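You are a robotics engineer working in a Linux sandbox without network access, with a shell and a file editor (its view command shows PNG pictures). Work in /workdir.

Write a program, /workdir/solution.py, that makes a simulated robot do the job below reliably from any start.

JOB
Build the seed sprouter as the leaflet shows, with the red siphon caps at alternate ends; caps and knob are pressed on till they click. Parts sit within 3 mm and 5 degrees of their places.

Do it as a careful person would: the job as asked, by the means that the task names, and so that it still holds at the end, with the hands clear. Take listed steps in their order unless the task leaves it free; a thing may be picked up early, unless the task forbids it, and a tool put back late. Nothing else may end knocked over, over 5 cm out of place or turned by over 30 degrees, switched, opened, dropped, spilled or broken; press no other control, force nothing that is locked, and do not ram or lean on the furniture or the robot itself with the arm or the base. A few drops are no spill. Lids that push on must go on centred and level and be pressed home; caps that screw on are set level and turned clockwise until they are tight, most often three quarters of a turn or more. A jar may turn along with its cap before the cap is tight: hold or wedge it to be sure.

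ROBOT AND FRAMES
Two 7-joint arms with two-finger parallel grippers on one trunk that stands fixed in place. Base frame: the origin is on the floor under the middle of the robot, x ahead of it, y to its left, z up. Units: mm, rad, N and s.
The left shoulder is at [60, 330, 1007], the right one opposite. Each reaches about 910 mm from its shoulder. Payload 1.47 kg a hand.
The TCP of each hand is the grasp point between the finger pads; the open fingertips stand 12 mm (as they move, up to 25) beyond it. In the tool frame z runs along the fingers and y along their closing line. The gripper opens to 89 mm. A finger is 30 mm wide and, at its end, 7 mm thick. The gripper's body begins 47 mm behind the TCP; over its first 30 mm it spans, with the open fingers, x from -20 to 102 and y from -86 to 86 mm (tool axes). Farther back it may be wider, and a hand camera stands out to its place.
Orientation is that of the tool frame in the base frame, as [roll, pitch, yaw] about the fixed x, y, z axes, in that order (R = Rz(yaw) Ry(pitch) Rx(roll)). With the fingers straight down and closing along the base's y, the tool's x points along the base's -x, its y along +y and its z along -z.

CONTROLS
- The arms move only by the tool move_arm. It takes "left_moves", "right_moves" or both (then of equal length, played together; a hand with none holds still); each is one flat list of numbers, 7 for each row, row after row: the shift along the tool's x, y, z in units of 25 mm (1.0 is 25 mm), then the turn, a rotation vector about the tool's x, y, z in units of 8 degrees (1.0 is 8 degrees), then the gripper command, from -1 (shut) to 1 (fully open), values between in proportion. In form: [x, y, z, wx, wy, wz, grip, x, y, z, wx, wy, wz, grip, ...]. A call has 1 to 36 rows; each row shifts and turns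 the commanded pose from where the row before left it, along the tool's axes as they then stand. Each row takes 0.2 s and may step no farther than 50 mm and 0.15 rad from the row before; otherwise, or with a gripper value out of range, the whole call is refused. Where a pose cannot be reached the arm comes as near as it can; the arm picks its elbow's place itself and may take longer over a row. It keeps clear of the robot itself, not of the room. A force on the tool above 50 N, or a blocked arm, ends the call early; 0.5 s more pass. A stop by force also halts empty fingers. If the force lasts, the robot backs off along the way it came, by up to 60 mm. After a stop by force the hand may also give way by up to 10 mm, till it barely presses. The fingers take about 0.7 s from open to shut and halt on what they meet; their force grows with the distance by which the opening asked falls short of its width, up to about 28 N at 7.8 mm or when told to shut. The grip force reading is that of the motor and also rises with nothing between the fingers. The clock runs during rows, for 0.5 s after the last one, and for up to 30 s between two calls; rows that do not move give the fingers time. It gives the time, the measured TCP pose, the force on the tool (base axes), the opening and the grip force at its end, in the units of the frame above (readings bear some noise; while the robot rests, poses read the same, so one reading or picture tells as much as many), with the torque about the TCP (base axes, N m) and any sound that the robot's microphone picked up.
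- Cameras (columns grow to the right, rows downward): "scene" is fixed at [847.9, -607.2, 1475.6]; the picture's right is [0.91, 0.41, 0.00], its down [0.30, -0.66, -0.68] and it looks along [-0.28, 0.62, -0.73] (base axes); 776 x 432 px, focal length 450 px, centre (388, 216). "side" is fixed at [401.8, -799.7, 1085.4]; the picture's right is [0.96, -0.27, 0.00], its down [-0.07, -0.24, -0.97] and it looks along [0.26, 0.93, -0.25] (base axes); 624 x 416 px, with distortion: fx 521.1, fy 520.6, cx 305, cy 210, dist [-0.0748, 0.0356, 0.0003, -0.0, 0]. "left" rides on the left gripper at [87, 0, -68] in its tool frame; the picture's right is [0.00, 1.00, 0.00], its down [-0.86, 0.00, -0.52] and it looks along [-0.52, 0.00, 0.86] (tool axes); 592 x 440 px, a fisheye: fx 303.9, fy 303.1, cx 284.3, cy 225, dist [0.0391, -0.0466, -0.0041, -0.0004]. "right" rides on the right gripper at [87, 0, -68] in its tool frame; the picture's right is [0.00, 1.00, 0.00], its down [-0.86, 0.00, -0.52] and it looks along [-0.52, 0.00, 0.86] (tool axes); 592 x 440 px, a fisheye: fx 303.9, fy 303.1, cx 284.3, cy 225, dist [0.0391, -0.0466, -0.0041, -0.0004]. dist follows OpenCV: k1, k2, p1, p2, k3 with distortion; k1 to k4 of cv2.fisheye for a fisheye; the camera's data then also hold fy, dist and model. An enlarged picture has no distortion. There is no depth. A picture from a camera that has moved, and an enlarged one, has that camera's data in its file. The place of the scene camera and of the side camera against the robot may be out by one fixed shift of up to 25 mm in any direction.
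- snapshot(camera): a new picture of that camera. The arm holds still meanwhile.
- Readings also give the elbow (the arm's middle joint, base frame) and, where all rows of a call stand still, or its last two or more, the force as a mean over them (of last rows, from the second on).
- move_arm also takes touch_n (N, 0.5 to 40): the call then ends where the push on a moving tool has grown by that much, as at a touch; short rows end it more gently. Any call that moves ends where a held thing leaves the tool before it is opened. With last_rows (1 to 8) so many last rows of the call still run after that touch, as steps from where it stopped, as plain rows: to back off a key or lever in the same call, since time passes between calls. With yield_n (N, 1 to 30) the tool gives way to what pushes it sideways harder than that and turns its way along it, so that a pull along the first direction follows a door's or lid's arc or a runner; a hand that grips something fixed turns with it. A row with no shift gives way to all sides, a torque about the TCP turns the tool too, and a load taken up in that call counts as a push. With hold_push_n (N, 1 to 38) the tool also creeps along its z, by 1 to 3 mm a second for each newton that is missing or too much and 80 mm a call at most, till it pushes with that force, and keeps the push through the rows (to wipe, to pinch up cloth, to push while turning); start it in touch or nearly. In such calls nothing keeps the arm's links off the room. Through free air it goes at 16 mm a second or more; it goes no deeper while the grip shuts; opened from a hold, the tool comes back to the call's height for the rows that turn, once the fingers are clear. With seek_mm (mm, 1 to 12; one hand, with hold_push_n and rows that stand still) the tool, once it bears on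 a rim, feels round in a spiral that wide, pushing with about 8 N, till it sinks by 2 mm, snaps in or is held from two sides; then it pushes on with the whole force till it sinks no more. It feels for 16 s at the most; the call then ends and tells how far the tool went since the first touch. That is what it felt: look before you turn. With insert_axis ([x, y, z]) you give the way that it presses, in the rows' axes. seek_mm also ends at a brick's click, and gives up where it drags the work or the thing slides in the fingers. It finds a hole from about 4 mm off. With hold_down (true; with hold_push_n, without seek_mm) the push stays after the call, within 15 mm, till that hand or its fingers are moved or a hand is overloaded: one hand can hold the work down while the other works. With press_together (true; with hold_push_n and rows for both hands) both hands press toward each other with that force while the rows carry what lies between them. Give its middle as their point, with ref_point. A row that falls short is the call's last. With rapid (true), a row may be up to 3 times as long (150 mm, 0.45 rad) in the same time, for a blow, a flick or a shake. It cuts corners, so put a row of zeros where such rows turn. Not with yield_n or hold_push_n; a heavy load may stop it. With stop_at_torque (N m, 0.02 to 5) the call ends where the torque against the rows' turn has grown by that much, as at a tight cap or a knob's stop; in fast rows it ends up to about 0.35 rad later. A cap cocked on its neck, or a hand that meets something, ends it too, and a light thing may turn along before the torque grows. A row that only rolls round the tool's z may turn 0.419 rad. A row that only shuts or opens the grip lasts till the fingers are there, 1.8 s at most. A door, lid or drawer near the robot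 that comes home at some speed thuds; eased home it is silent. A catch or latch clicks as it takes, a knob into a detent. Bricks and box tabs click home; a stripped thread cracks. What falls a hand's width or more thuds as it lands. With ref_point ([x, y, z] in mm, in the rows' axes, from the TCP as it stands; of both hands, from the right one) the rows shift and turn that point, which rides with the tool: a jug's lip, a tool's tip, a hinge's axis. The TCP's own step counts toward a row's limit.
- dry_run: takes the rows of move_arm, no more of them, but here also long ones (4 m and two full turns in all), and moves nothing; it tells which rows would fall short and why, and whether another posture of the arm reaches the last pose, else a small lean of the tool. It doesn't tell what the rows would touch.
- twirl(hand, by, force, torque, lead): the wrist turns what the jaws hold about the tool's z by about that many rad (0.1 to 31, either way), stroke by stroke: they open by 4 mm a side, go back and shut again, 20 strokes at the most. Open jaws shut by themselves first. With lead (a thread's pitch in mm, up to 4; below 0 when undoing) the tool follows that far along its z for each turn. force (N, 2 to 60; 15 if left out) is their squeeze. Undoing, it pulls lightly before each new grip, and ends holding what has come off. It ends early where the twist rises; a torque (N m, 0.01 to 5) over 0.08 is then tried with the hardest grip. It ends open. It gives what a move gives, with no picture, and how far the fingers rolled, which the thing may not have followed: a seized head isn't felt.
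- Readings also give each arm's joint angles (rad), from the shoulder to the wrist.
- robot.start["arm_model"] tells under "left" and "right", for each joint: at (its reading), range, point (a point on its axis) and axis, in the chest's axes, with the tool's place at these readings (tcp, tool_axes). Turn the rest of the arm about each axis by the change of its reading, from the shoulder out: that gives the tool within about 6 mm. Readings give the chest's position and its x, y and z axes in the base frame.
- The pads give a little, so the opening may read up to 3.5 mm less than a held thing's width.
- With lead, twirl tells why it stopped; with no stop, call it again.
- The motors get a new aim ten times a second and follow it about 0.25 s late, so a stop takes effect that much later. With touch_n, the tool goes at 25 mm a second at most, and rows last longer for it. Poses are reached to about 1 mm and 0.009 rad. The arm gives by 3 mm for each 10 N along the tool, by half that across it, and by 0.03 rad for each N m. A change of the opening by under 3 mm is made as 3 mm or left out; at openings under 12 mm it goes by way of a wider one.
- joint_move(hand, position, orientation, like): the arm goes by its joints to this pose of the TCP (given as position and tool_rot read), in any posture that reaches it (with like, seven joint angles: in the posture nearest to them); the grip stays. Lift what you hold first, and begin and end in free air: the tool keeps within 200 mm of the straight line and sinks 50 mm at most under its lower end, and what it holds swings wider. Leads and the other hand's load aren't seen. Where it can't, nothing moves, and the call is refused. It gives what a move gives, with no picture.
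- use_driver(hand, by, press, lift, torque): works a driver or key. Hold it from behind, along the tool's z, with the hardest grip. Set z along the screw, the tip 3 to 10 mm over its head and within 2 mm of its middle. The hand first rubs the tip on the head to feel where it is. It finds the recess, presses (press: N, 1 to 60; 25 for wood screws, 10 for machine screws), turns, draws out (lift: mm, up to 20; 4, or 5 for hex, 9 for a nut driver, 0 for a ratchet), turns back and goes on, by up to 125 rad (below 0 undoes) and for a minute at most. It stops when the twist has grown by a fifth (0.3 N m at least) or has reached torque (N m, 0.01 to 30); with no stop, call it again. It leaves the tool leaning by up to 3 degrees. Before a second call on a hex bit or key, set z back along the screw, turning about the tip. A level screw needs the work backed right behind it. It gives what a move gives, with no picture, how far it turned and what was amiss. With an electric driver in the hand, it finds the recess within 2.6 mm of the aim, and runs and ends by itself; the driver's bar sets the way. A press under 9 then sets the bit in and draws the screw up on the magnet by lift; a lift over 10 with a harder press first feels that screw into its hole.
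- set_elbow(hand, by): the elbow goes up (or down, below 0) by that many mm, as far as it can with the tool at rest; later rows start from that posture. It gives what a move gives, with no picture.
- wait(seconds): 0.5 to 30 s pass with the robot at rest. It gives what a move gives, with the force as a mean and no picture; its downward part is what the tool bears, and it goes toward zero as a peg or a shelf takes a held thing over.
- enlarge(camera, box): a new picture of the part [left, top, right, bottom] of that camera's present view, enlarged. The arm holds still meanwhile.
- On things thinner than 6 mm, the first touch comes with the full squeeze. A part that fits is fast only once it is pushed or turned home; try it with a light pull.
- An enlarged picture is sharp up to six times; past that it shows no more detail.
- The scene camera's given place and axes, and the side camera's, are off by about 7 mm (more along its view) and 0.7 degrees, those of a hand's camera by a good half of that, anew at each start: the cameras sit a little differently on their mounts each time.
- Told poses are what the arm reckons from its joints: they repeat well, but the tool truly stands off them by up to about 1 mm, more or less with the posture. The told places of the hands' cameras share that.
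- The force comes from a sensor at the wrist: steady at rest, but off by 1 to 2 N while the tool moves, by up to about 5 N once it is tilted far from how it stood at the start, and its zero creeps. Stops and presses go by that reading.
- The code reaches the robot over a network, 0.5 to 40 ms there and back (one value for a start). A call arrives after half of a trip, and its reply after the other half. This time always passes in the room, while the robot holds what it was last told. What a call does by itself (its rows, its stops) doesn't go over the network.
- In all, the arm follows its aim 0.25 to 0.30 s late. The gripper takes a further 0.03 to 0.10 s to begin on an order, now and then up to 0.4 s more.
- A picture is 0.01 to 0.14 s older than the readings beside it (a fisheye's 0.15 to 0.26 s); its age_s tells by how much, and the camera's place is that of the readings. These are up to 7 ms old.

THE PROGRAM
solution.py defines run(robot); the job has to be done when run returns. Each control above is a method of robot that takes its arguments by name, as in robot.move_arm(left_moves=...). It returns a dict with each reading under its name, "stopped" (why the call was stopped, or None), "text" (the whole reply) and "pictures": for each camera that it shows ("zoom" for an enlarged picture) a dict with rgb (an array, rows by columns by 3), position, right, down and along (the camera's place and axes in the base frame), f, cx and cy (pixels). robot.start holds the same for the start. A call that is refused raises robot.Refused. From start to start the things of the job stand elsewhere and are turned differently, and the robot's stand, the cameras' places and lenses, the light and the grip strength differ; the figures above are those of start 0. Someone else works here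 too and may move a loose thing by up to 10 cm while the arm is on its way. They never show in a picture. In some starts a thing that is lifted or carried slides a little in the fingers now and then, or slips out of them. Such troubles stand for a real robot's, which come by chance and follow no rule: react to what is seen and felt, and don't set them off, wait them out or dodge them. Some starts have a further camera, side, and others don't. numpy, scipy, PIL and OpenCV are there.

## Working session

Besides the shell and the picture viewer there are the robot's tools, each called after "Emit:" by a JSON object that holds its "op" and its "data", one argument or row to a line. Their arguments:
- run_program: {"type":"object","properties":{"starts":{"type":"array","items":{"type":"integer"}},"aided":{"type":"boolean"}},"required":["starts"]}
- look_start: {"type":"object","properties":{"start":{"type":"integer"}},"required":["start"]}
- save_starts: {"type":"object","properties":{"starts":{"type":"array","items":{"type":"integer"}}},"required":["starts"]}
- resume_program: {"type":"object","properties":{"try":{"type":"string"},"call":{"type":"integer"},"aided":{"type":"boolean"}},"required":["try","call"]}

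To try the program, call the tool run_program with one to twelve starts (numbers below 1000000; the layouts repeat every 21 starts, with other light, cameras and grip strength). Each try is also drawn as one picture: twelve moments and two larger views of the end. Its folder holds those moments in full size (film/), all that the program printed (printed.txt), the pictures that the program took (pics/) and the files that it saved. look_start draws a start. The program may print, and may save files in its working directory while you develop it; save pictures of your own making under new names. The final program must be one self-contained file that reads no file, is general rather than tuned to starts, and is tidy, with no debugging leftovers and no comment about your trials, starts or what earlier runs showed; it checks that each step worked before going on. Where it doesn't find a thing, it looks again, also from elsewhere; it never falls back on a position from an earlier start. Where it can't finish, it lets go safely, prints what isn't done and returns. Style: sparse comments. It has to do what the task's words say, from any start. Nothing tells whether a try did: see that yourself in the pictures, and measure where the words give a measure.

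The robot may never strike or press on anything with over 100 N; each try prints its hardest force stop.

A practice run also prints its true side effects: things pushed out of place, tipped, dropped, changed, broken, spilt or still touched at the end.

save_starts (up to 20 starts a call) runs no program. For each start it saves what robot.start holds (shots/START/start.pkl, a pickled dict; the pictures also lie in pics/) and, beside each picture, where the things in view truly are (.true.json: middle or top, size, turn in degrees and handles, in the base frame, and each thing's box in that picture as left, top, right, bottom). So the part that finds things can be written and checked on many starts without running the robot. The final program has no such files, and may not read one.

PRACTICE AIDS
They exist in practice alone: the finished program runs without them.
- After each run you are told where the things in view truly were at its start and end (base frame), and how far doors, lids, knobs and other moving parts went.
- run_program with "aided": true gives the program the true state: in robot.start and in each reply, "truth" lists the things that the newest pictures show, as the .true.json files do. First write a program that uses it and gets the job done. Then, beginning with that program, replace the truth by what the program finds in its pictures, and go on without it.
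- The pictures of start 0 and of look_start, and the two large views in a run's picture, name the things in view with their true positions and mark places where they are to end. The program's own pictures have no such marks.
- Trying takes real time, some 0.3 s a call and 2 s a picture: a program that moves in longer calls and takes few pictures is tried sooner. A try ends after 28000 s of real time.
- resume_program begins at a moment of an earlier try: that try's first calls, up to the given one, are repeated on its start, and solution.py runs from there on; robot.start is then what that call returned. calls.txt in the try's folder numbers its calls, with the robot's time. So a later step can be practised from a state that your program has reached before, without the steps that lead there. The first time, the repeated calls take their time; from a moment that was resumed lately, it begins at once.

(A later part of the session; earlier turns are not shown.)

```bash
cd /workdir && cat dev/g_job.py
```

```text
# The job.

OVERLOOKS = np.array([(-110, -340), (-10, -220), (-110, -80), (-110, 80), (0, 200), (-110, 340), (0, 450)])
DITHER = ((0, 0, 0), (0, 0, 0), (1.3, 0, 0), (-1.3, 0, 0), (0, 1.3, 0), (0, -1.3, 0))
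GOOD_FIT, LIFT = 0.28, 15.0


class Job:
    def __init__(self, robot):
        self.robot = robot
        self.arms = [Arm(robot, "right"), Arm(robot, "left")]
        self.scene = Scene()
        self.done = []
        self.doubtful = []

    # Moving.

    def go(self, arm, T):
        if not arm.load and arm.gap > arm.opening + 20:
            arm.grip(arm.opening)
        way = self.scene.route(arm, T) if self.scene.board is not None else arm.sweep(arm.aim, T)
        if arm.follow(way):
            raise Trouble(f"the {arm.name} hand was stopped on its way")

    def go_home(self, arm):
        if np.linalg.norm(arm.aim[:3, 3] - arm.home[:3, 3]) > 20:
            try:
                self.go(arm, arm.home)
            except Trouble:
                if arm.stopped or arm.tcp[2, 3] < self.scene.skyline() + 70:
                    raise
                arm.unwind()
        if arm.skew.max() > 0.5:
            arm.unwind()

    def travel(self, arm, T):
        for other in self.arms:
            if other is not arm or arm.skew[[0, 2]].max() > 1.5 and not arm.load:
                self.go_home(other)
        self.go(arm, T)

    def clear_pose(self, arm, *poses):
        """The pose nearest above one of those given in which the hand is in reach and well clear of things."""
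        for T, rise in itertools.product(poses, range(0, 250, 10)):
            P = arm.within_reach(raised(T, rise))
            if arm.strain(P) < 1 and gaps(arm.volume(P), self.scene.obstacles(arm.load)).min() > 10:
                return P
        raise Trouble("there is no place to look from")

    def other(self, arm):
        return self.arms[arm is self.arms[0]]

    def nearer_arm(self, xy):
        return min(self.arms, key=lambda arm: np.linalg.norm(arm.shoulder[:2] - xy))

    # Looking.

    def overlook(self, xy):
        arm = self.nearer_arm(xy)
        R = hand_down(180, 31)
        arm.opening = OPEN
        self.travel(arm, arm.within_reach(pose((*xy, 1130) - R @ arm.mount[:3, 3], R)))
        if not arm.calibrated:
            arm.calibrated = arm.calibrate()
        return arm.look()

    def survey(self):
        """Looks the table over, twice if need be, and finds the stack and the parts that are still to be fitted."""
        scene, views = self.scene, []
        wanted = Counter([BASIN, *ORDER]) - Counter(self.done)
        if scene.board is None:
            for arm in self.arms:
                self.go_home(arm)
            views = [self.overlook((600, 300)), self.overlook((600, -200))]
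            scene.board = find_board(views)
        for places in (OVERLOOKS, OVERLOOKS[::-1] * (-1, 1) - (110, 70)):
            for x, y in places:
                xy = apply(scene.board, (x, y, 0))[:2]
                if all(np.linalg.norm(view.eye[:2] - xy) > 60 for view in views):
                    views.append(self.overlook(xy))
            if scene.stack:
                scene.top = find_stack(views, scene.stack[-1], scene.top)
            cloth = find_cloth(views, scene.board)
            found = find_parts(views, scene.board, cloth, wanted, scene.stack_box() if scene.stack else None)
            if scene.stack:
                kind = ORDER[len(self.done) - 1]
                found = find_fallen(views, kind, scene.top, scene.seats(kind)[0][2, 3], scene.stack_boxes()[1:]) + found
            if not wanted - Counter(fit.shape.kind for fit in found):
                break
        found.sort(key=lambda fit: (sum(np.linalg.norm(fit.pose[:2, 3] - xy) < 12 for xy in self.doubtful), -fit.score))
        scene.cloth = GRID[cloth]
        scene.loose = [Part(fit.shape, fit.pose) for kind, count in wanted.items()
                       for fit in [fit for fit in found if fit.shape.kind is kind][:count]]
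        note("survey", scene.board[:3, 3], [(f.shape.name, f.pose[:3, 3].round(), f.score) for f in found])  #dbg
        if not scene.holders:
            scene.holders = [(at_height(part.pose, scene.ground + 4), np.array([6.0, 38, 4]))
                             for part in scene.loose if part.shape is DIVIDER]

    def ground(self, arm):
        """The board's height as this arm knows it, and how uncertain that is."""
        return (self.scene.ground, 2.5) if arm.ground is None else (arm.ground, 0.4)

    def refit(self, arm, part, view):
        """Measures a loose part in a close picture."""
        shape, (ground, doubt) = part.shape, self.ground(arm)
        boxes = [p.shape.box(p.pose) for p in self.scene.loose if p is not part] + self.scene.stack_boxes()
        if abs(part.pose[2, 3] - ground) > 7:
            ground, doubt = part.pose[2, 3], 3
        if shape.round and not part.known:
            fit = fit_round(view, shape.kind, part.pose[:2, 3], ground, doubt, boxes)
        elif tilt_of(part.pose) > 5 and not shape.round:
            fit = Fit([view], shape, part.pose, spread(8, 5, 4, 5), CLOSE, boxes)
        else:
            trust = spread(8, doubt, 0.5, 5 if len(shape.turns) < 3 else 0.5)
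            fit = Fit([view], shape, flat(*part.pose[:2, 3], ground, yaw_of(part.pose)), trust, CLOSE, boxes)
        if not shape.round and fit.score < 0.5:
            fit = max(fit, fit_leaning([view], shape, part.pose, boxes, CLOSE), key=lambda fit: fit.score)
        note("refit", shape.name, fit.shape.kind.ways.index(fit.shape), fit.score, fit.count, fit.pose[:3, 3], offset(part.pose, fit.pose) * DEG, view=view, fit=fit)  #dbg
        if fit.score < (0.43 if shape.half[0] > 20 else GOOD_FIT):
            self.doubtful.append(part.pose[:2, 3])
            raise Trouble(f"the {shape.name} is not where it was seen")
        part.shape, part.pose = fit.shape, fit.pose
        if shape is TRAY and not part.known:
            sign = post_end(view, part.pose)
            note("post", sign)  #dbg
            part.known = abs(sign) > 0.12
            if sign < 0:
                part.pose = part.pose @ flat(0, 0, 0, np.pi)
        else:
            part.known = True

    def inspect(self, arm, part, R, aside=0.0):
        """Looks at a loose part from close by, with the hand's axes at R."""
        shape = part.shape
        top = part.centre + UP * shape.height / 2
        distance = 60 if shape.round else 85 if shape is DIVIDER else 125
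        arm.opening = shape.opening if shape.round else 60 if shape is DIVIDER else OPEN
        back = aside + 12 * (not shape.round), 0, distance
        self.travel(arm, self.clear_pose(arm, *(pose(top - axes @ back, axes) for axes in (R, hand_down(180, 20)))))
        self.refit(arm, part, arm.look(shape.corners(part.pose), 14))

    def look_at_stack(self, arm, near):
        """A picture from a place near a pose from which the stack's top shows past the load."""
        scene = self.scene
        rim = apply(scene.top, np.c_[outline(68, 48, 0, 0, 8, 6), np.full(28, scene.stack[-1].height)])
        best = -1, None
        for x, y, z in itertools.product((0, -40, -80, 40), (0, -60, 60, -120, 120), (0, 40)):
            T = raised(shifted(near, unit(near[:3, :2].T * (1, 1, 0)).T @ (x, y)), z)
            safe = not arm.load or not (x or y) or scene.over_board(T @ arm.held, 30)
            if safe and arm.strain(T) < 0.97 and gaps(arm.volume(T), scene.obstacles(arm.load)).min() > 8:
                view = arm.view(arm.lens, T)
                seen = view.shows(view.project(rim), 25) & ~view.hidden(rim, view.hand)
                best = max(best, (seen.mean() - np.linalg.norm((x, y, z)) / 400, T), key=lambda option: option[0])
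        self.travel(arm, near if best[1] is None else best[1])
        return arm.look(rim, 10)

    def fit_top(self, arm, view):
        scene, (ground, doubt) = self.scene, self.ground(arm)
        guess = flat(*scene.top[:2, 3], ground + scene.stack_height(), yaw_of(scene.top))
        fit = Fit([view], scene.stack[-1], guess, spread(5, doubt + 0.3, 0.3, 3), CLOSE[1:])
        note("stack", scene.stack[-1].name, fit.score, fit.count, fit.pose[:3, 3], offset(scene.top, fit.pose) * DEG, view=view, fit=fit)  #dbg
        if fit.score > 0.4:
            scene.top = flat(*fit.pose[:3, 3], yaw_of(fit.pose))
            if arm.axis is None or np.linalg.norm(arm.axis - scene.top[:2, 3]) > 6:
                arm.axis = scene.top[:2, 3] - scene.lean
            scene.lean = scene.top[:2, 3] - arm.axis
        return fit.score > 0.4

    def measure_load(self, arm, suspicious=False):
        """Measures how the held part sits between the pads; a small slide needs clear evidence."""
        shape = arm.load.shape
        if not arm.holds(shape):
            raise Trouble(f"the {shape.name} slipped out of the fingers")
        guess = arm.tcp @ arm.held
        view = arm.look() if shape.half[0] > 20 else arm.look(shape.corners(guess), 6)
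        view.hand = hand_boxes(arm.tcp, shape.width - 1)
        pinch = pose((0, 0, 7 - TIP)) @ arm.held
        fits = [Fit([view], shape, guess, seen_from(pinch, np.diag(np.r_[x, 0.4, z, np.radians([0.7, pitch, 0.7])] ** -2.0)), reaches)
                for x, z, pitch, reaches in ((0.7, 0.3, 0.8, (2, 1.5, 1)), (4, 4, 9, (10, 7, 5, 3, 1.5, 1)))]
        for fit in fits: note("load", shape.name, fit.score, fit.merit, fit.count, arm.gap, offset(np.eye(4), pose((0, 0, 7 - TIP)) @ inv(arm.tcp) @ fit.pose @ inv(arm.held) @ pose((0, 0, TIP - 7))) * DEG, view=view, fit=fit)  #dbg
        slid = fits[1].merit > fits[0].merit * (1 if suspicious else 1.2) + 2
        if slid: note("SLID")  #dbg
        arm.held = inv(arm.tcp) @ fits[int(slid)].pose

    # Taking up and putting down.

    def grasp(self, arm, part, G):
        """Pinches a part with the tool at G in its frame, and lifts it.

        Beside a low part the fingers feel for the ground; beside cloth they come in from the free side.
        """
        scene, shape, rise = self.scene, part.shape, 30
        note("take", shape.name, arm.name, 180 - tilt_of(part.pose @ G), (part.pose @ G)[:3, 3])  #dbg
        arm.opening = shape.opening
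        self.travel(arm, raised(part.pose @ G, rise))
        view = arm.look() if shape.half[0] > 20 else arm.look(shape.corners(part.pose), 6)
        self.refit(arm, part, view)
        T = part.pose @ G
        aside = (apply(T, UP * TIP) - part.centre) * (1.6, 1.6, 0)
        aside *= shape.round and (np.linalg.norm(scene.cloth - part.centre[:2], axis=1) < 30).any()
        arm.align(shifted(T, aside + UP * rise), 0.8)
        low = shape.round or shape in (LID, FLAT_DIVIDER)
        if arm.lower(rise - 8 * low, 6, 5):
            raise Trouble(f"the fingers did not come down beside the {shape.name}")
        if shape is FLAT_DIVIDER:
            arm.lower(18, 3, 1.5)
            arm.shift(-UP * 2.5)
        elif low:
            depth = lowest_tip(T) - part.pose[2, 3] - (LID.height if shape is LID else 0)
            if not arm.lower(depth + 19, 3, 1.5):
                raise Trouble(f"the {shape.name} does not rest where it seemed to")
            felt = arm.tcp[2, 3] + depth - T[2, 3]
            note("felt", felt, part.pose[2, 3] + felt, arm.force)  #dbg
            if shape is CAP and scene.on_board(part) and abs(felt) < 6:
                arm.ground = part.pose[2, 3] + felt
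                self.refit(arm, part, view)
            T = at_height(part.pose @ G, T[2, 3] + felt)
            arm.align(T, 0.8)
        arm.grip(0)
        note("gripped", arm.gap, arm.force, offset(T, arm.tcp) * DEG)  #dbg
        if not arm.holds(shape):
            arm.grip(shape.opening)
            raise Trouble(f"the fingers missed the {shape.name}")
        miss = offset(arm.tcp, part.pose @ G)
        arm.load, arm.held = part, nudge(miss * (1, 0, 1, 0, 1, 0)) @ inv(G)
        if arm.follow([shifted(arm.aim, aside + UP * h) for h in (3, LIFT + 10 * (shape is DIVIDER))], step=10):
            raise Trouble(f"the {shape.name} did not come up")

    def prepare(self, part, targets, regrasp=True):
        """Gets a part ready to be brought to one of the targets; gives the arm, the grasp and the tool's last pose."""
        scene, looked, upright = self.scene, [], regrasp
        for attempt in range(16):
            effort, plan = (np.inf, None) if part.toppled and upright else scene.plan(part, targets, self.arms)
            arm, G, P, Q = plan or (self.nearer_arm(part.centre[:2]), None, None, None)
            if arm not in looked or not part.known:
                R = (P @ G)[:3, :3] if plan else hand_down(180, 20)
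                self.inspect(arm, part, R, 15 * (looked.count(arm) % 3))
                looked.append(arm)
                continue
            if part.toppled and upright:
                self.tip(part)
                continue
            places = scene.handier_places(part, targets, self.arms, effort) if regrasp and effort > REGRASP else []
            if places:
                self.move(part, places)
                regrasp, looked = False, []
            elif plan:
                return arm, inv(part.pose) @ P @ G, Q @ G
            elif regrasp and self.make_room(part) or self.drag(part, targets):
                looked = []
            else:
                break
        raise Trouble(f"no grasp serves for the {part.shape.name}")

    def placing(self, arm, targets):
        """The handiest of the poses that the held part may take."""
        shape = arm.load.shape
        obstacles = self.scene.obstacles(arm.load)
        poses = [T @ S for T in targets for S in shape.turns]
        costs = [self.scene.effort(arm, T @ inv(arm.held), shape.opening, 45, obstacles) for T in poses]
        if min(costs, default=np.inf) == np.inf:
            raise Trouble(f"the {shape.name} can't be set down as it is held")
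        return poses[np.argmin(costs)]

    def let_go(self, arm, rise):
        shape = arm.load.shape
        arm.load = None
        arm.grip(shape.opening)
        arm.shift(UP * rise, step=10)

    def set_down(self, arm, T):
        """Lowers the held part until it touches the board, the tool ending in T, and lets it go."""
        part = arm.load
        arm.align(at_height(T, arm.tcp[2, 3]), 1.0)
        arm.lower(arm.tcp[2, 3] - T[2, 3] + 12)
        if arm.tcp[2, 3] > T[2, 3] + 10:
            self.scene.loose.append(Part(part.shape, T @ arm.held))
            raise Trouble(f"something is in the way of the {part.shape.name}")
        part.pose = arm.tcp @ arm.held
        note("put", part.pose[:3, 3], arm.force)  #dbg
        self.let_go(arm, 35)

    def move(self, part, places, regrasp=False):
        arm, G, _ = self.prepare(part, places, regrasp)
        self.grasp(arm, part, G)
        Q = self.placing(arm, places)
        self.travel(arm, raised(Q @ inv(arm.held), LIFT))
        self.measure_load(arm)
        self.set_down(arm, Q @ inv(arm.held))
        return arm

    def make_room(self, part):
        """Moves the nearest neighbour away from a part; tells whether there was one."""
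        scene, box = self.scene, part.shape.box(part.pose)
        apart = {other: gaps([box], [other.shape.box(other.pose)])[0, 0] for other in scene.loose
                 if other is not part and other.shape is not DIVIDER}
        for other in sorted(apart, key=apart.get):
            places = scene.resting_places(other, self.arms, keep_off=[box]) if apart[other] < 50 else []
            if places and scene.plan(other, places, self.arms)[1]:
                self.move(other, places)
                return True
        return False

    def drag(self, part, targets):
        """Slides a low part, under the shut fingers, to where they can get round it; tells whether that was tried."""
        plan = part.shape not in (*CONTAINERS, DIVIDER) and self.scene.dragging(part, targets, self.arms)
        if plan:
            arm, T, v = plan
            note("drag", arm.name, T[:3, 3], T[:3, 2], v)  #dbg
            arm.opening = 0
            self.travel(arm, raised(T, 25))
            arm.align(raised(T, 25), 1.5)
            arm.lower(35)
            arm.shift(v, step=5, hold_push_n=5)
            arm.aim = raised(arm.tcp, -3)
            arm.shift(UP * 35, step=10)
            part.pose, part.known = shifted(part.pose, v), False
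        return bool(plan)

    def tip(self, part):
        """Turns a cap or knob that isn't upright by a quarter, or brings it to a place where that can be done."""
        scene = self.scene
        plan = scene.on_board(part) and scene.tipping(part, self.arms)
        if plan:
            arm, A, B = plan
            self.grasp(arm, part, inv(part.pose) @ A)
            self.travel(arm, raised(B, LIFT))
            self.set_down(arm, B)
        else:
            places = (T for T in scene.resting_places(part, self.arms, 24)
                      if scene.without(part).tipping(Part(part.shape, T), self.arms))
            self.move(part, list(itertools.islice(places, 4)))
        part.pose, part.known = flat(*part.centre[:2], scene.ground), False

    def hand_over(self, part):
        """Takes a divider that lies flat by its edges and passes it to the other hand; gives that hand."""
        giver, G, _ = self.prepare(part, [], False)
        taker = self.other(giver)
        self.grasp(giver, part, G)
        self.measure_load(giver, True)
        A, D, G = self.scene.meeting(giver, taker)
        self.travel(giver, A)
        taker.opening = DIVIDER.opening + 4
        self.go(taker, A @ D @ G @ pose(-UP * 45))
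        guess = giver.tcp @ D
        fit = Fit([taker.look(DIVIDER.corners(guess), 8)], DIVIDER, guess, spread(2, 2, 3, 3), CLOSE[1:],
                  hand_boxes(giver.tcp, giver.gap))
        note("offered", fit.score, fit.count, offset(guess, fit.pose) * DEG, view=taker.look(DIVIDER.corners(guess), 8), fit=fit)  #dbg
        B = (fit.pose if fit.score > GOOD_FIT else guess) @ G
        taker.align(B @ pose(-UP * 20))
        if not giver.holds(FLAT_DIVIDER) or taker.follow([taker.aim @ pose(UP * 20)], step=4, touch_n=5):
            taker.follow([taker.aim @ pose(-UP * 45)], step=10)
            raise Trouble("the divider was not passed on")
        taker.grip(0)
        part.shape, part.pose = DIVIDER, B @ inv(G)
        taker.load, taker.held, giver.load = part, inv(G), None
        giver.grip(FLAT_DIVIDER.opening)
        giver.follow([giver.aim @ pose(-UP * 50)], step=10)
        self.measure_load(taker, True)
        return taker

    # Fitting.

    def insert(self, arm, T, hover):
        """Lowers the held part onto its seat, the tool ending in T; tells whether it went home."""
        shape = arm.load.shape
        entry = {CAP: 15, DIVIDER: 34, KNOB: 15}.get(shape, 10)
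        self.travel(arm, raised(T, hover))
        arm.align(raised(T, hover), 1.0)
        if arm.lower(hover - entry, 5, 5):
            return False
        arm.align(raised(T, entry))
        arm.heard = ""

        def seated():
            return arm.tcp[2, 3] - T[2, 3] < (3.5 if shape.round else 2)

        def clicked():
            return "snap" in arm.heard or "click" in arm.heard

        touched = arm.lower(entry + 7, 4, 1.5)
        note("touch", shape.name, arm.tcp[:3, 3] - T[:3, 3], arm.force)  #dbg
        if not (touched and (seated() or arm.press(12 if shape.round else 5, seated))):
            return False
        home = not shape.round or arm.press(34, clicked)
        note("pressed", shape.name, home, arm.tcp[:3, 3] - T[:3, 3], arm.force)  #dbg
        return home

    def fit_on(self, arm, seen):
        """Sets the held part in its place on the stack, which the arm may just have seen; gives that place."""
        scene, shape = self.scene, arm.load.shape
        hover = {CAP: 45, DIVIDER: 48, KNOB: 28}.get(shape, 30)
        for attempt, dither in enumerate(DITHER):
            Q = self.placing(arm, scene.seats(shape))
            seat, above = inv(scene.top) @ Q, raised(Q @ inv(arm.held), hover)
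            if seen and not attempt:
                self.travel(arm, above)
            elif not self.fit_top(arm, self.look_at_stack(arm, above)):
                raise Trouble("the stack is not where it was seen")
            self.measure_load(arm, attempt > 0)
            Q = scene.top @ seat
            T = Q @ inv(arm.held) @ pose(dither)
            if self.insert(arm, T, hover) and arm.holds(shape):
                if shape in (*STACKED, KNOB):
                    plumb = -np.clip(scene.lean, -len(scene.stack), len(scene.stack))
                    note("plumb", plumb)  #dbg
                    Q, scene.lean = shifted(Q, (*plumb, 0)), scene.lean + plumb
                    with contextlib.suppress(Trouble):
                        arm.align(at_height(Q @ inv(arm.held), arm.tcp[2, 3]), 0.4)
                self.let_go(arm, hover)
                return Q
            note("RETRY")  #dbg
            arm.follow([at_height(arm.aim, T[2, 3] + hover)], step=10)
        raise Trouble(f"the {shape.name} does not go home")

    def check(self, arm, part):
        """Looks whether a part that was let go has stayed on its seat, and notes where it is if not."""
        scene, shape, seat = self.scene, part.shape, part.pose
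        before = scene.top, scene.stack
        if shape in STACKED:
            scene.top, scene.stack = seat, [*scene.stack, shape]
            boxes, trust, limit = [], spread(3, 3, 3, 3), 2.8
        else:
            boxes, trust, limit = scene.stack_boxes()[1:], spread(2, 1.5, 1, 1), 4.5
        for rise in (20, 60):
            view = self.look_at_stack(arm, raised(arm.aim, rise))
            fit = Fit([view], shape, seat, trust, CLOSE[2:], boxes)
            note("check", shape.name, fit.score, fit.count, offset(seat, fit.pose) * DEG, view=view, fit=fit)  #dbg
            if fit.score > 0.2 and max(fit.pose[2, 3] - seat[2, 3], tilt_of(fit.pose)) < limit:
                return True
        scene.top, scene.stack = before
        if fit.score < GOOD_FIT:
            raise Trouble(f"the {shape.name} did not stay in its place")
        part.pose = fit.pose
        return False

    # The steps.

    def set_up_basin(self):
        scene = self.scene
        basin = next((part for part in scene.loose if part.shape is BASIN), None)
        if not basin:
            raise Trouble("the drip basin is not in sight")
        site, in_way = scene.building_site(basin, self.arms)
        for part in in_way:
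            self.move(part, scene.resting_places(part, self.arms, keep_off=[BASIN.box(site)]))
        arm = self.move(basin, [site], True)
        self.inspect(arm, basin, arm.aim[:3, :3])
        if tilt_of(basin.pose) > 3 or np.linalg.norm(basin.pose[:2, 3] - site[:2, 3]) > 15:
            raise Trouble("the drip basin does not stand in its place")
        scene.loose.remove(basin)
        scene.stack, scene.top = [BASIN], flat(*basin.pose[:3, 3], yaw_of(basin.pose))

    def add(self, shape):
        scene = self.scene
        part = next(iter(scene.nearest(shape)), None)
        if not part:
            raise Trouble(f"no {shape.name} is in sight")
        for _ in range(2):
            if part.shape is FLAT_DIVIDER:
                arm, seen = self.hand_over(part), False
            else:
                arm, G, T = self.prepare(part, scene.seats(shape))
                seen = shape in STACKED and self.fit_top(arm, self.look_at_stack(arm, raised(T, 60)))
                self.grasp(arm, part, G)
            part.pose = self.fit_on(arm, seen)
            scene.loose.remove(part)
            if self.check(arm, part):
                scene.divided = shape in (DIVIDER, CAP)
                return
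            scene.loose.append(part)
        raise Trouble(f"the {shape.name} does not stay in its place")

    def put_away(self, arm):
        """Frees a hand of its load, wherever that sits between the fingers, just above the board."""
        with contextlib.suppress(Trouble):
            Q = self.placing(arm, self.scene.resting_places(arm.load, [arm], 12))
            self.travel(arm, raised(Q @ inv(arm.held), 25))
        arm.lower(lowest_tip(arm.tcp) - self.scene.ground + 8)
        self.let_go(arm, 35)

    def free_hands(self):
        for arm in self.arms:
            if arm.gap < 1.2:
                arm.load = None
            with contextlib.suppress(Trouble):
                if arm.aim[2, 3] < 1000:
                    arm.follow([arm.within_reach(raised(arm.aim, 40))], step=10)
            if arm.load:
                self.put_away(arm)

    def build(self):
        steps = [BASIN, *ORDER]
        failures, known = 0, False
        while len(self.done) < len(steps):
            shape = steps[len(self.done)]
            try:
                if not known:
                    self.free_hands()
                    self.survey()
                known = False
                if shape is BASIN:
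                    self.set_up_basin()
                else:
                    self.add(shape)
                self.done.append(shape)
                self.scene.failed, failures, known = [], 0, True
            except (Trouble, self.robot.Refused) as trouble:
                note("TROUBLE", trouble)  #dbg
                print("trouble:", trouble)  #dbg
                self.scene.failed += [arm.aim for arm in self.arms]
                failures += 1
                if failures > 4:
                    left = ", ".join(shape.name for shape in steps[len(self.done):])
                    print(f"Stopped, as {trouble}. Not fitted: {left}.")
                    return

    def withdraw(self):
        for step in (self.free_hands, self.free_hands, *(functools.partial(self.go_home, arm) for arm in self.arms)):
            with contextlib.suppress(Trouble, self.robot.Refused):
                step()


def run(robot):
    job = Job(robot)
    job.build()
    job.withdraw()
```

```bash
cd /workdir && cat dev/f_plan.py
```

```text
# What stands where, and how the hands get to it.

ORDER = [TRAY, DIVIDER, CAP] * 3 + [TANK, LID, KNOB]
LEANS = (0, 8, -8, 16, -16, 24, -24, 32, 40)
REGRASP = 1.3


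class Part:
    def __init__(self, shape, T):
        self.shape, self.pose = shape, T
        self.known = False

    @property
    def centre(self):
        return apply(self.pose, self.shape.middle)

    @property
    def toppled(self):
        return self.shape is not self.shape.kind


def tool_on(grip, lean):
    """The tool's pose in a part's frame; a leaning hand holds a small part near the low corner of its pads."""
    x, y, z, yaw, room, _ = grip
    R = hand_down(yaw, lean)
    along = -np.sign(lean) * min(room, abs(lean))
    z += (PAD - abs(along)) * np.sin(np.radians(abs(lean)))
    return pose((x, y, z) - R @ (along, 0, TIP), R)


def tool_round(centre, height, yaw, lean):
    """The tool's pose that pinches the middle of a small part, at a height over the ground, from any side."""
    R, sin, cos = hand_down(yaw, lean), np.sin(np.radians(abs(lean))), np.cos(np.radians(lean))
    along = np.clip(PAD - (height - 1 - 3 * cos) / (sin + 1e-6), 0, 10)
    depth = (height - 1 - (PAD - along) * sin) / cos
    return pose(centre - R @ (-np.sign(lean) * along, 0, TIP - depth), R)


def lowest_tip(T):
    return apply(T, [(-PAD, 0, TIP), (PAD, 0, TIP)])[:, 2].min()


class Scene:
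    def __init__(self):
        self.board = None
        self.loose = []
        self.holders, self.cloth = [], np.zeros((0, 2))
        self.stack, self.top = [], None
        self.divided, self.lean = False, np.zeros(2)
        self.failed = []

    @property
    def ground(self):
        return self.board[2, 3] + BOARD.height

    def without(self, *parts):
        rest = copy.copy(self)
        rest.loose = [part for part in self.loose if part not in parts]
        return rest

    def stack_height(self):
        """How far the underside of the stack's top part is above the board."""
        return sum(shape.height - FOOT for shape in self.stack[:-1])

    def skyline(self):
        """A height that nothing on the board reaches."""
        return -np.inf if self.board is None else self.ground + self.stack_height() + BASIN.height

    def stack_box(self, depth=0.0):
        top = self.stack[-1].height + (PIN_TOP - LID.height) * (self.stack[-1] is LID) - depth
        below = self.stack_height()
        return self.top @ pose((0, 0, (top - below) / 2)), np.array([68, 48, (top + below) / 2])

    def stack_boxes(self):
        if not self.stack:
            return []
        shape = self.stack[-1]
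        if shape is LID:
            return [self.stack_box(PIN_TOP - LID.height + 4)]
        walls = [((x, 0, 19), (1.5, 48, 19)) for x in (-66.5, 66.5)] + [((0, y, 19), (68, 1.5, 19)) for y in (-46.5, 46.5)]
        walls += [((0, 0, 19.5), (1.5, 45, 12))] * self.divided
        return [self.stack_box(shape.height), *((self.top @ pose(c), np.array(half)) for c, half in walls)]

    def over_board(self, T, margin=0.0):
        return (np.abs(apply(inv(self.board), T[:3, 3])[:2]) < BOARD.half[:2] - margin).all()

    def on_board(self, part):
        return self.over_board(part.pose) and abs(part.pose[2, 3] - self.ground) < 6

    def surfaces(self):
        """The board and the table under it."""
        return [BOARD.box(self.board), (self.board @ pose((250, 0, -50)), np.array([430.0, 900, 50]))]

    def room(self):
        """The leaflet behind the board, and the space beyond the board's ends."""
        leaflet = self.board @ pose((280, 0, 135), rot((0, np.radians(35), 0))), np.array([15.0, 200, 175])
        ends = [(self.board @ pose((0, y, 300)), np.array([500.0, 50, 400])) for y in (-700, 680)]
        return [leaflet, *ends]

    def obstacles(self, but=None):
        parts = [part.shape.box(part.pose) for part in self.loose if part is not but]
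        return self.room() + self.stack_boxes() + parts

    def effort(self, arm, T, gap, rise, obstacles):
        """How awkward it is to come down to a tool pose; infinite where it can't be done."""
        strain = max(arm.strain(T), arm.strain(raised(T, rise)))
        if strain >= 1 or gaps(arm.bulk(T), self.surfaces() + self.holders).min() < 5:
            return np.inf
        height = lowest_tip(T) - self.ground
        room = gaps(arm.body(T, gap), obstacles + self.holders * int(height < 8) + self.surfaces()[:int(height < -5)]).min()
        if room < 1:
            return np.inf
        cloth = (self.cloth - apply(T, UP * TIP)[:2]) @ rot(UP * yaw_of(T @ pose(R=hand_down(0))))[:2, :2]
        snag = (np.abs(cloth + (5, 0)) < (PAD + 9, gap / 2 + 10)).all(1).sum() / 25
        again = sum(np.linalg.norm((F - T)[:2, 3]) < 70 and np.abs(F - T)[:3, :3].max() < 0.2 for F in self.failed)
        return strain ** 2 + 2 * ramp(room, 12, 0) ** 2 + 0.02 * abs(arm.twist(T) - 3) + snag + 0.6 * again

    def plan(self, part, targets, arms):
        """The effort of the easiest way to bring a part to one of the targets, and the way: arm, grasp and both poses."""
        shape, obstacles = part.shape, self.obstacles(part)
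        best = np.inf, None
        for lean, arm, grip in itertools.product(LEANS, arms, shape.grips):
            G = tool_on(grip, lean)
            cost = abs(lean) / (5 if shape is LID else 25) + grip[-1]
            choice = []
            for poses, rise in (([part.pose], 45), (targets or [part.pose], 50)):
                if cost < best[0]:
                    poses = [T @ S for T in poses for S in shape.turns]
                    costs = [self.effort(arm, T @ G, shape.opening, rise, obstacles) for T in poses]
                    cost += min(costs)
                    choice.append(poses[np.argmin(costs)])
            if cost < best[0]:
                best = cost, (arm, G, *choice)
        return best

    def route(self, arm, B):
        """The lowest way to B on which the hand and its load stay in reach and clear of things."""
        A = arm.aim
        obstacles = self.obstacles(arm.load) + self.holders + [(raised(T, -8), half) for T, half in self.surfaces()]

        def room(T):
            return gaps(arm.volume(T), obstacles).min() if arm.strain(T) < 1 else -np.inf

        def lowest(T, floor):
            heights = floor + np.arange(0, 300, 10)
            return next((z for z in heights if room(arm.within_reach(at_height(T, z))) > 18), floor)

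        straight = [A, *arm.sweep(A, B)]
        ends = min(room(A), room(B))
        best = min(0.5, ends - 1), None
        for rise in (0, None, 40, 100, 170, 240):
            way = straight[1:]
            if rise is not None:
                heights = [lowest(T, rise + (min(A[2, 3], B[2, 3]) if arm.load else T[2, 3])) for T in straight[1:-1]]
                heights = maximum_filter1d([A[2, 3], *heights, B[2, 3]], 3)
                way = [arm.within_reach(at_height(T, z)) for T, z in zip(straight, heights)] + [B]
            steps = [(P, Q) for P, Q in zip([A, *way], way) if np.abs(P - Q).max() > 1e-6]
            way = [Q for _, Q in steps]
            least = min((room(T) for P, Q in steps for T in between(P, Q, 18)), default=ends)
            if least >= min(12, ends - 1):
                return way
            best = max(best, (least, way), key=lambda option: option[0])
        if not best[1]:
            raise Trouble("there is no clear way for the hand")
        return best[1]

    def free_places(self, shape, yaws, but=None):
        """Poses all over the board, with the distance from each to the fixed things and to every loose part."""
        places = [at_height(self.board @ flat(x, y, 0, yaw), self.ground) for yaw in yaws
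                  for y in np.arange(-330, 331, 10) for x in np.arange(-145, 140, 5 if shape in CONTAINERS else 10)]
        extent = np.abs(np.array([inv(self.board)[:3, :3] @ T[:3, :3] for T in places])) @ shape.half
        inside = np.abs(apply(inv(self.board), [T[:3, 3] for T in places]))[:, 0] + extent[:, 0] < BOARD.half[0] - 4
        places = [T for T, ok in zip(places, inside) if ok]
        boxes = [shape.box(T) for T in places]
        fixed = gaps(boxes, self.room() + self.holders + ([self.stack_box()] if self.stack else [])).min(1)
        return places, fixed, {part: gaps(boxes, [part.shape.box(part.pose)])[:, 0] for part in self.loose if part is not but}

    def seats(self, shape):
        """The poses in which a part belongs on the stack. A tray goes on the one below end for end."""
        below = self.stack[-1]
        if shape is CAP:
            return [self.top @ flat(*POST[:2], FLOOR - 0.6)]
        if shape in (DIVIDER, KNOB):
            return [self.top @ flat(0, 0, FLOOR if shape is DIVIDER else LID.height)]
        return [self.top @ S @ flat(0, 0, below.height - FOOT, np.pi) for S in below.turns]

    def nearest(self, shape):
        parts = [part for part in self.loose if part.shape.kind is shape]
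        return sorted(parts, key=lambda part: np.linalg.norm(part.pose[:2, 3] - self.top[:2, 3]))

    def rehearse(self, site, gone, arms):
        """The effort of the whole build at a site."""
        trial = self.without(*gone)
        trial.stack, trial.top = [BASIN], site
        total = 0
        for shape in ORDER:
            for part in trial.nearest(shape)[:1]:
                total += min(trial.plan(part, trial.seats(shape), arms)[0], 3)
                trial.loose.remove(part)
            if shape in STACKED:
                trial.top, trial.stack = trial.seats(shape)[0], [*trial.stack, shape]
        return total

    def building_site(self, basin, arms):
        """A place for the basin that both arms reach, and the small parts that are in its way."""
        places, fixed, apart = self.free_places(BASIN, np.radians([90, 60, 120, 0]), basin)
        xy = np.array([T[:2, 3] for T in places])
        reach = np.max([np.linalg.norm(xy - arm.shoulder[:2], axis=1) for arm in arms], 0)
        cost = (np.maximum(reach - 620, 0) / 70) ** 3 + 0.5 * np.abs([T[0, 0] for T in places]) + 5 * ramp(fixed, 40, 15)
        near = {part: gap < (45 if part.shape is KNOB else 32) for part, gap in apart.items() if part.shape.round}
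        for part, gap in apart.items():
            if part in near:
                cost += np.where(near[part], 1.2, 0.3 * ramp(gap, 70, 30))
            else:
                cost += 3 * ramp(gap, 35, 10) + 100 * (gap < 10)
        options = []
        for i in cheapest(cost, xy, 5):
            in_way = [part for part in near if near[part][i]]
            options.append((cost[i] + 0.5 * self.rehearse(places[i], [basin, *in_way], arms), places[i], in_way))
        return min(options, key=lambda option: option[0])[1:]

    def resting_places(self, part, arms, count=3, keep_off=()):
        """Free places on the board where a part can be put down and taken up again, the handiest first."""
        shape = part.shape
        places, fixed, apart = self.free_places(shape, np.arange(0, TURN / len(shape.turns) - 0.01, TURN / 8), part)
        xy = np.array([T[:2, 3] for T in places])
        reach = np.min([np.linalg.norm(xy - arm.shoulder[:2], axis=1) for arm in arms], 0)
        gap = np.min([fixed, *apart.values()], 0)
        cost = ramp(reach, 570, 720) * 3 + 3 * ramp(gap, 45, 10) + np.linalg.norm(xy - part.pose[:2, 3], axis=1) / 300
        cost += 3 * (np.abs(apply(inv(self.board), [T[:3, 3] for T in places])[:, 0]) > BOARD.half[0] - 25)
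        for box in [*keep_off, *([self.stack_box()] if self.stack else [])]:
            cost += 5 * ramp(gaps([shape.box(T) for T in places], [box])[:, 0], 70, 30)
        cost[gap < 8] = np.inf
        return [places[i] for i in cheapest(cost, np.c_[xy, [40 * yaw_of(T) for T in places]], count)]

    def handier_places(self, part, targets, arms, effort):
        """Places from which a part is brought to the targets with much less than the given effort."""
        places = self.resting_places(part, arms, 14)
        costs = [self.without(part).plan(Part(part.shape, T), targets, arms)[0] for T in places]
        return [T for T, cost in zip(places, costs) if cost < min(effort - REGRASP, min(costs) + 0.6)]

    def tipping(self, part, arms):
        """An arm and the tool's poses to take up a toppled cap or knob and to set it down turned toward upright."""
        shape, obstacles, centre = part.shape, self.obstacles(part), part.centre
        inverted = len(shape.turns) > 1
        places = [T[:3, 3] + shape.middle for T in self.without(part).resting_places(Part(shape.kind, part.pose), arms, 8)]
        best = 8, None
        for arm, (first, last) in itertools.product(arms, ((47, -28), (-28, 47))):
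            yaws = range(0, 360, 15) if inverted else [np.degrees(yaw_of(part.pose)) + 180 * (first < last)]
            takes = [tool_round(centre, shape.half[2], yaw, first) for yaw in yaws]
            costs = [self.effort(arm, A, shape.opening, 45, obstacles) for A in takes]
            A = takes[np.argmin(costs)]
            for place, yaw in itertools.product(places if min(costs) < best[0] else [], range(0, 360, 30)):
                B = pose(place, hand_down(yaw, last)) @ pose(-apply(inv(A), centre))
                B = raised(B, max(0, self.ground - lowest_tip(B)))
                ends = [B, tool_round(place, shape.half[0], yaw, first)] if inverted else [B]
                cost = min(costs) + sum(self.effort(arm, T, shape.opening, 45, obstacles) for T in ends)
                if cost < best[0]:
                    best = cost, (arm, A, B)
        return best[1]

    def dragging(self, part, targets, arms):
        """An arm, its pose with the fingertips on a part, and a shift that brings the part to where it can be taken."""
        shape, rest = part.shape, self.without(part)
        obstacles = rest.obstacles()
        in_way = obstacles + self.holders
        least = np.minimum(gaps([shape.box(part.pose)], in_way), 4) - 1
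        top = pose(apply(part.pose, UP * shape.height))
        hands = [(arm, top @ tool_on((0, 0, 0, yaw, PAD, 0), lean), abs(lean) / 25)
                 for arm in arms for yaw in range(0, 360, 30) for lean in LEANS]
        hands = [(arm, T, cost + self.effort(arm, T, 0, 45, obstacles)) for arm, T, cost in hands]
        hands = [hand for hand in hands if hand[2] < np.inf]
        best = np.inf, None
        for distance, heading in itertools.product((15, 30, 50, 80, 120), np.arange(12) * TURN / 12):
            v = rot(UP * heading) @ (distance, 0, 0)
            way = [shape.box(T) for T in between(part.pose, shifted(part.pose, v), 10)]
            there = Part(shape, shifted(part.pose, v))
            if hands and distance / 40 < best[0] and (gaps(way, in_way) > least).all() and self.over_board(there.pose, 25):
                cost, arm, T = min(((cost + self.effort(arm, shifted(T, v), 0, 45, obstacles), arm, T) for arm, T, cost in hands),
                                   key=lambda option: option[0])
                cost = cost / 3 + distance / 40 + rest.plan(there, targets, arms)[0]
                if cost < best[0]:
                    best = cost, (arm, T, v)
        return best[1]

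    def meeting(self, giver, taker):
        """The tools' poses in which one hand takes by its faces a divider that the other holds by its edges."""
        obstacles = self.obstacles(giver.load) + self.surfaces()
        held = giver.held @ FLAT_DIVIDER.frame @ pose(DIVIDER.middle)
        ways = [held @ pose(R=np.diag(signs)) @ pose(-DIVIDER.middle) for signs in ((1, 1, 1), (-1, 1, -1), (1, -1, -1), (-1, -1, 1))]
        grasps = [(D, tool_on(grip, lean), lean) for D in ways for grip in DIVIDER.grips[1:] for lean in (0, -16, 16)]
        best = np.inf, None
        for x, y, z, yaw in itertools.product((590, 650), range(-200, 201, 100), range(100, 301, 50), (150, 180, 210)):
            A = pose((x, y, self.ground + z), hand_down(yaw) @ rot((-giver.side * np.pi / 4, 0, 0)))
            for D, G, lean in grasps:
                B = A @ D @ G
                poses = [(arm, T @ pose(-UP * back)) for arm, T in ((giver, A), (taker, B)) for back in (0, 50)]
                strain = max(arm.strain(T) for arm, T in poses)
                cost = strain + z / 400 + abs(y) / 1000 + abs(yaw - 180) / 300 + abs(lean) / 50
                if cost < best[0] and strain < 0.9 and B[2, 2] < 0:
                    hands = giver.body(A, 40), taker.body(B, 20)
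                    if gaps(*hands).min() > 3 and gaps(hands[0] + hands[1], obstacles).min() > 25:
                        best = cost, (A, D, G)
        if not best[1]:
            raise Trouble("the hands can't meet")
        return best[1]


def cheapest(cost, where, count):
    """The indices of the lowest costs at places that lie apart."""
    cost, best = cost.copy(), []
    while len(best) < count and cost.min() < np.inf:
        best.append(np.argmin(cost))
        cost[np.linalg.norm(where - where[best[-1]], axis=1) < 28] = np.inf
    return best
```

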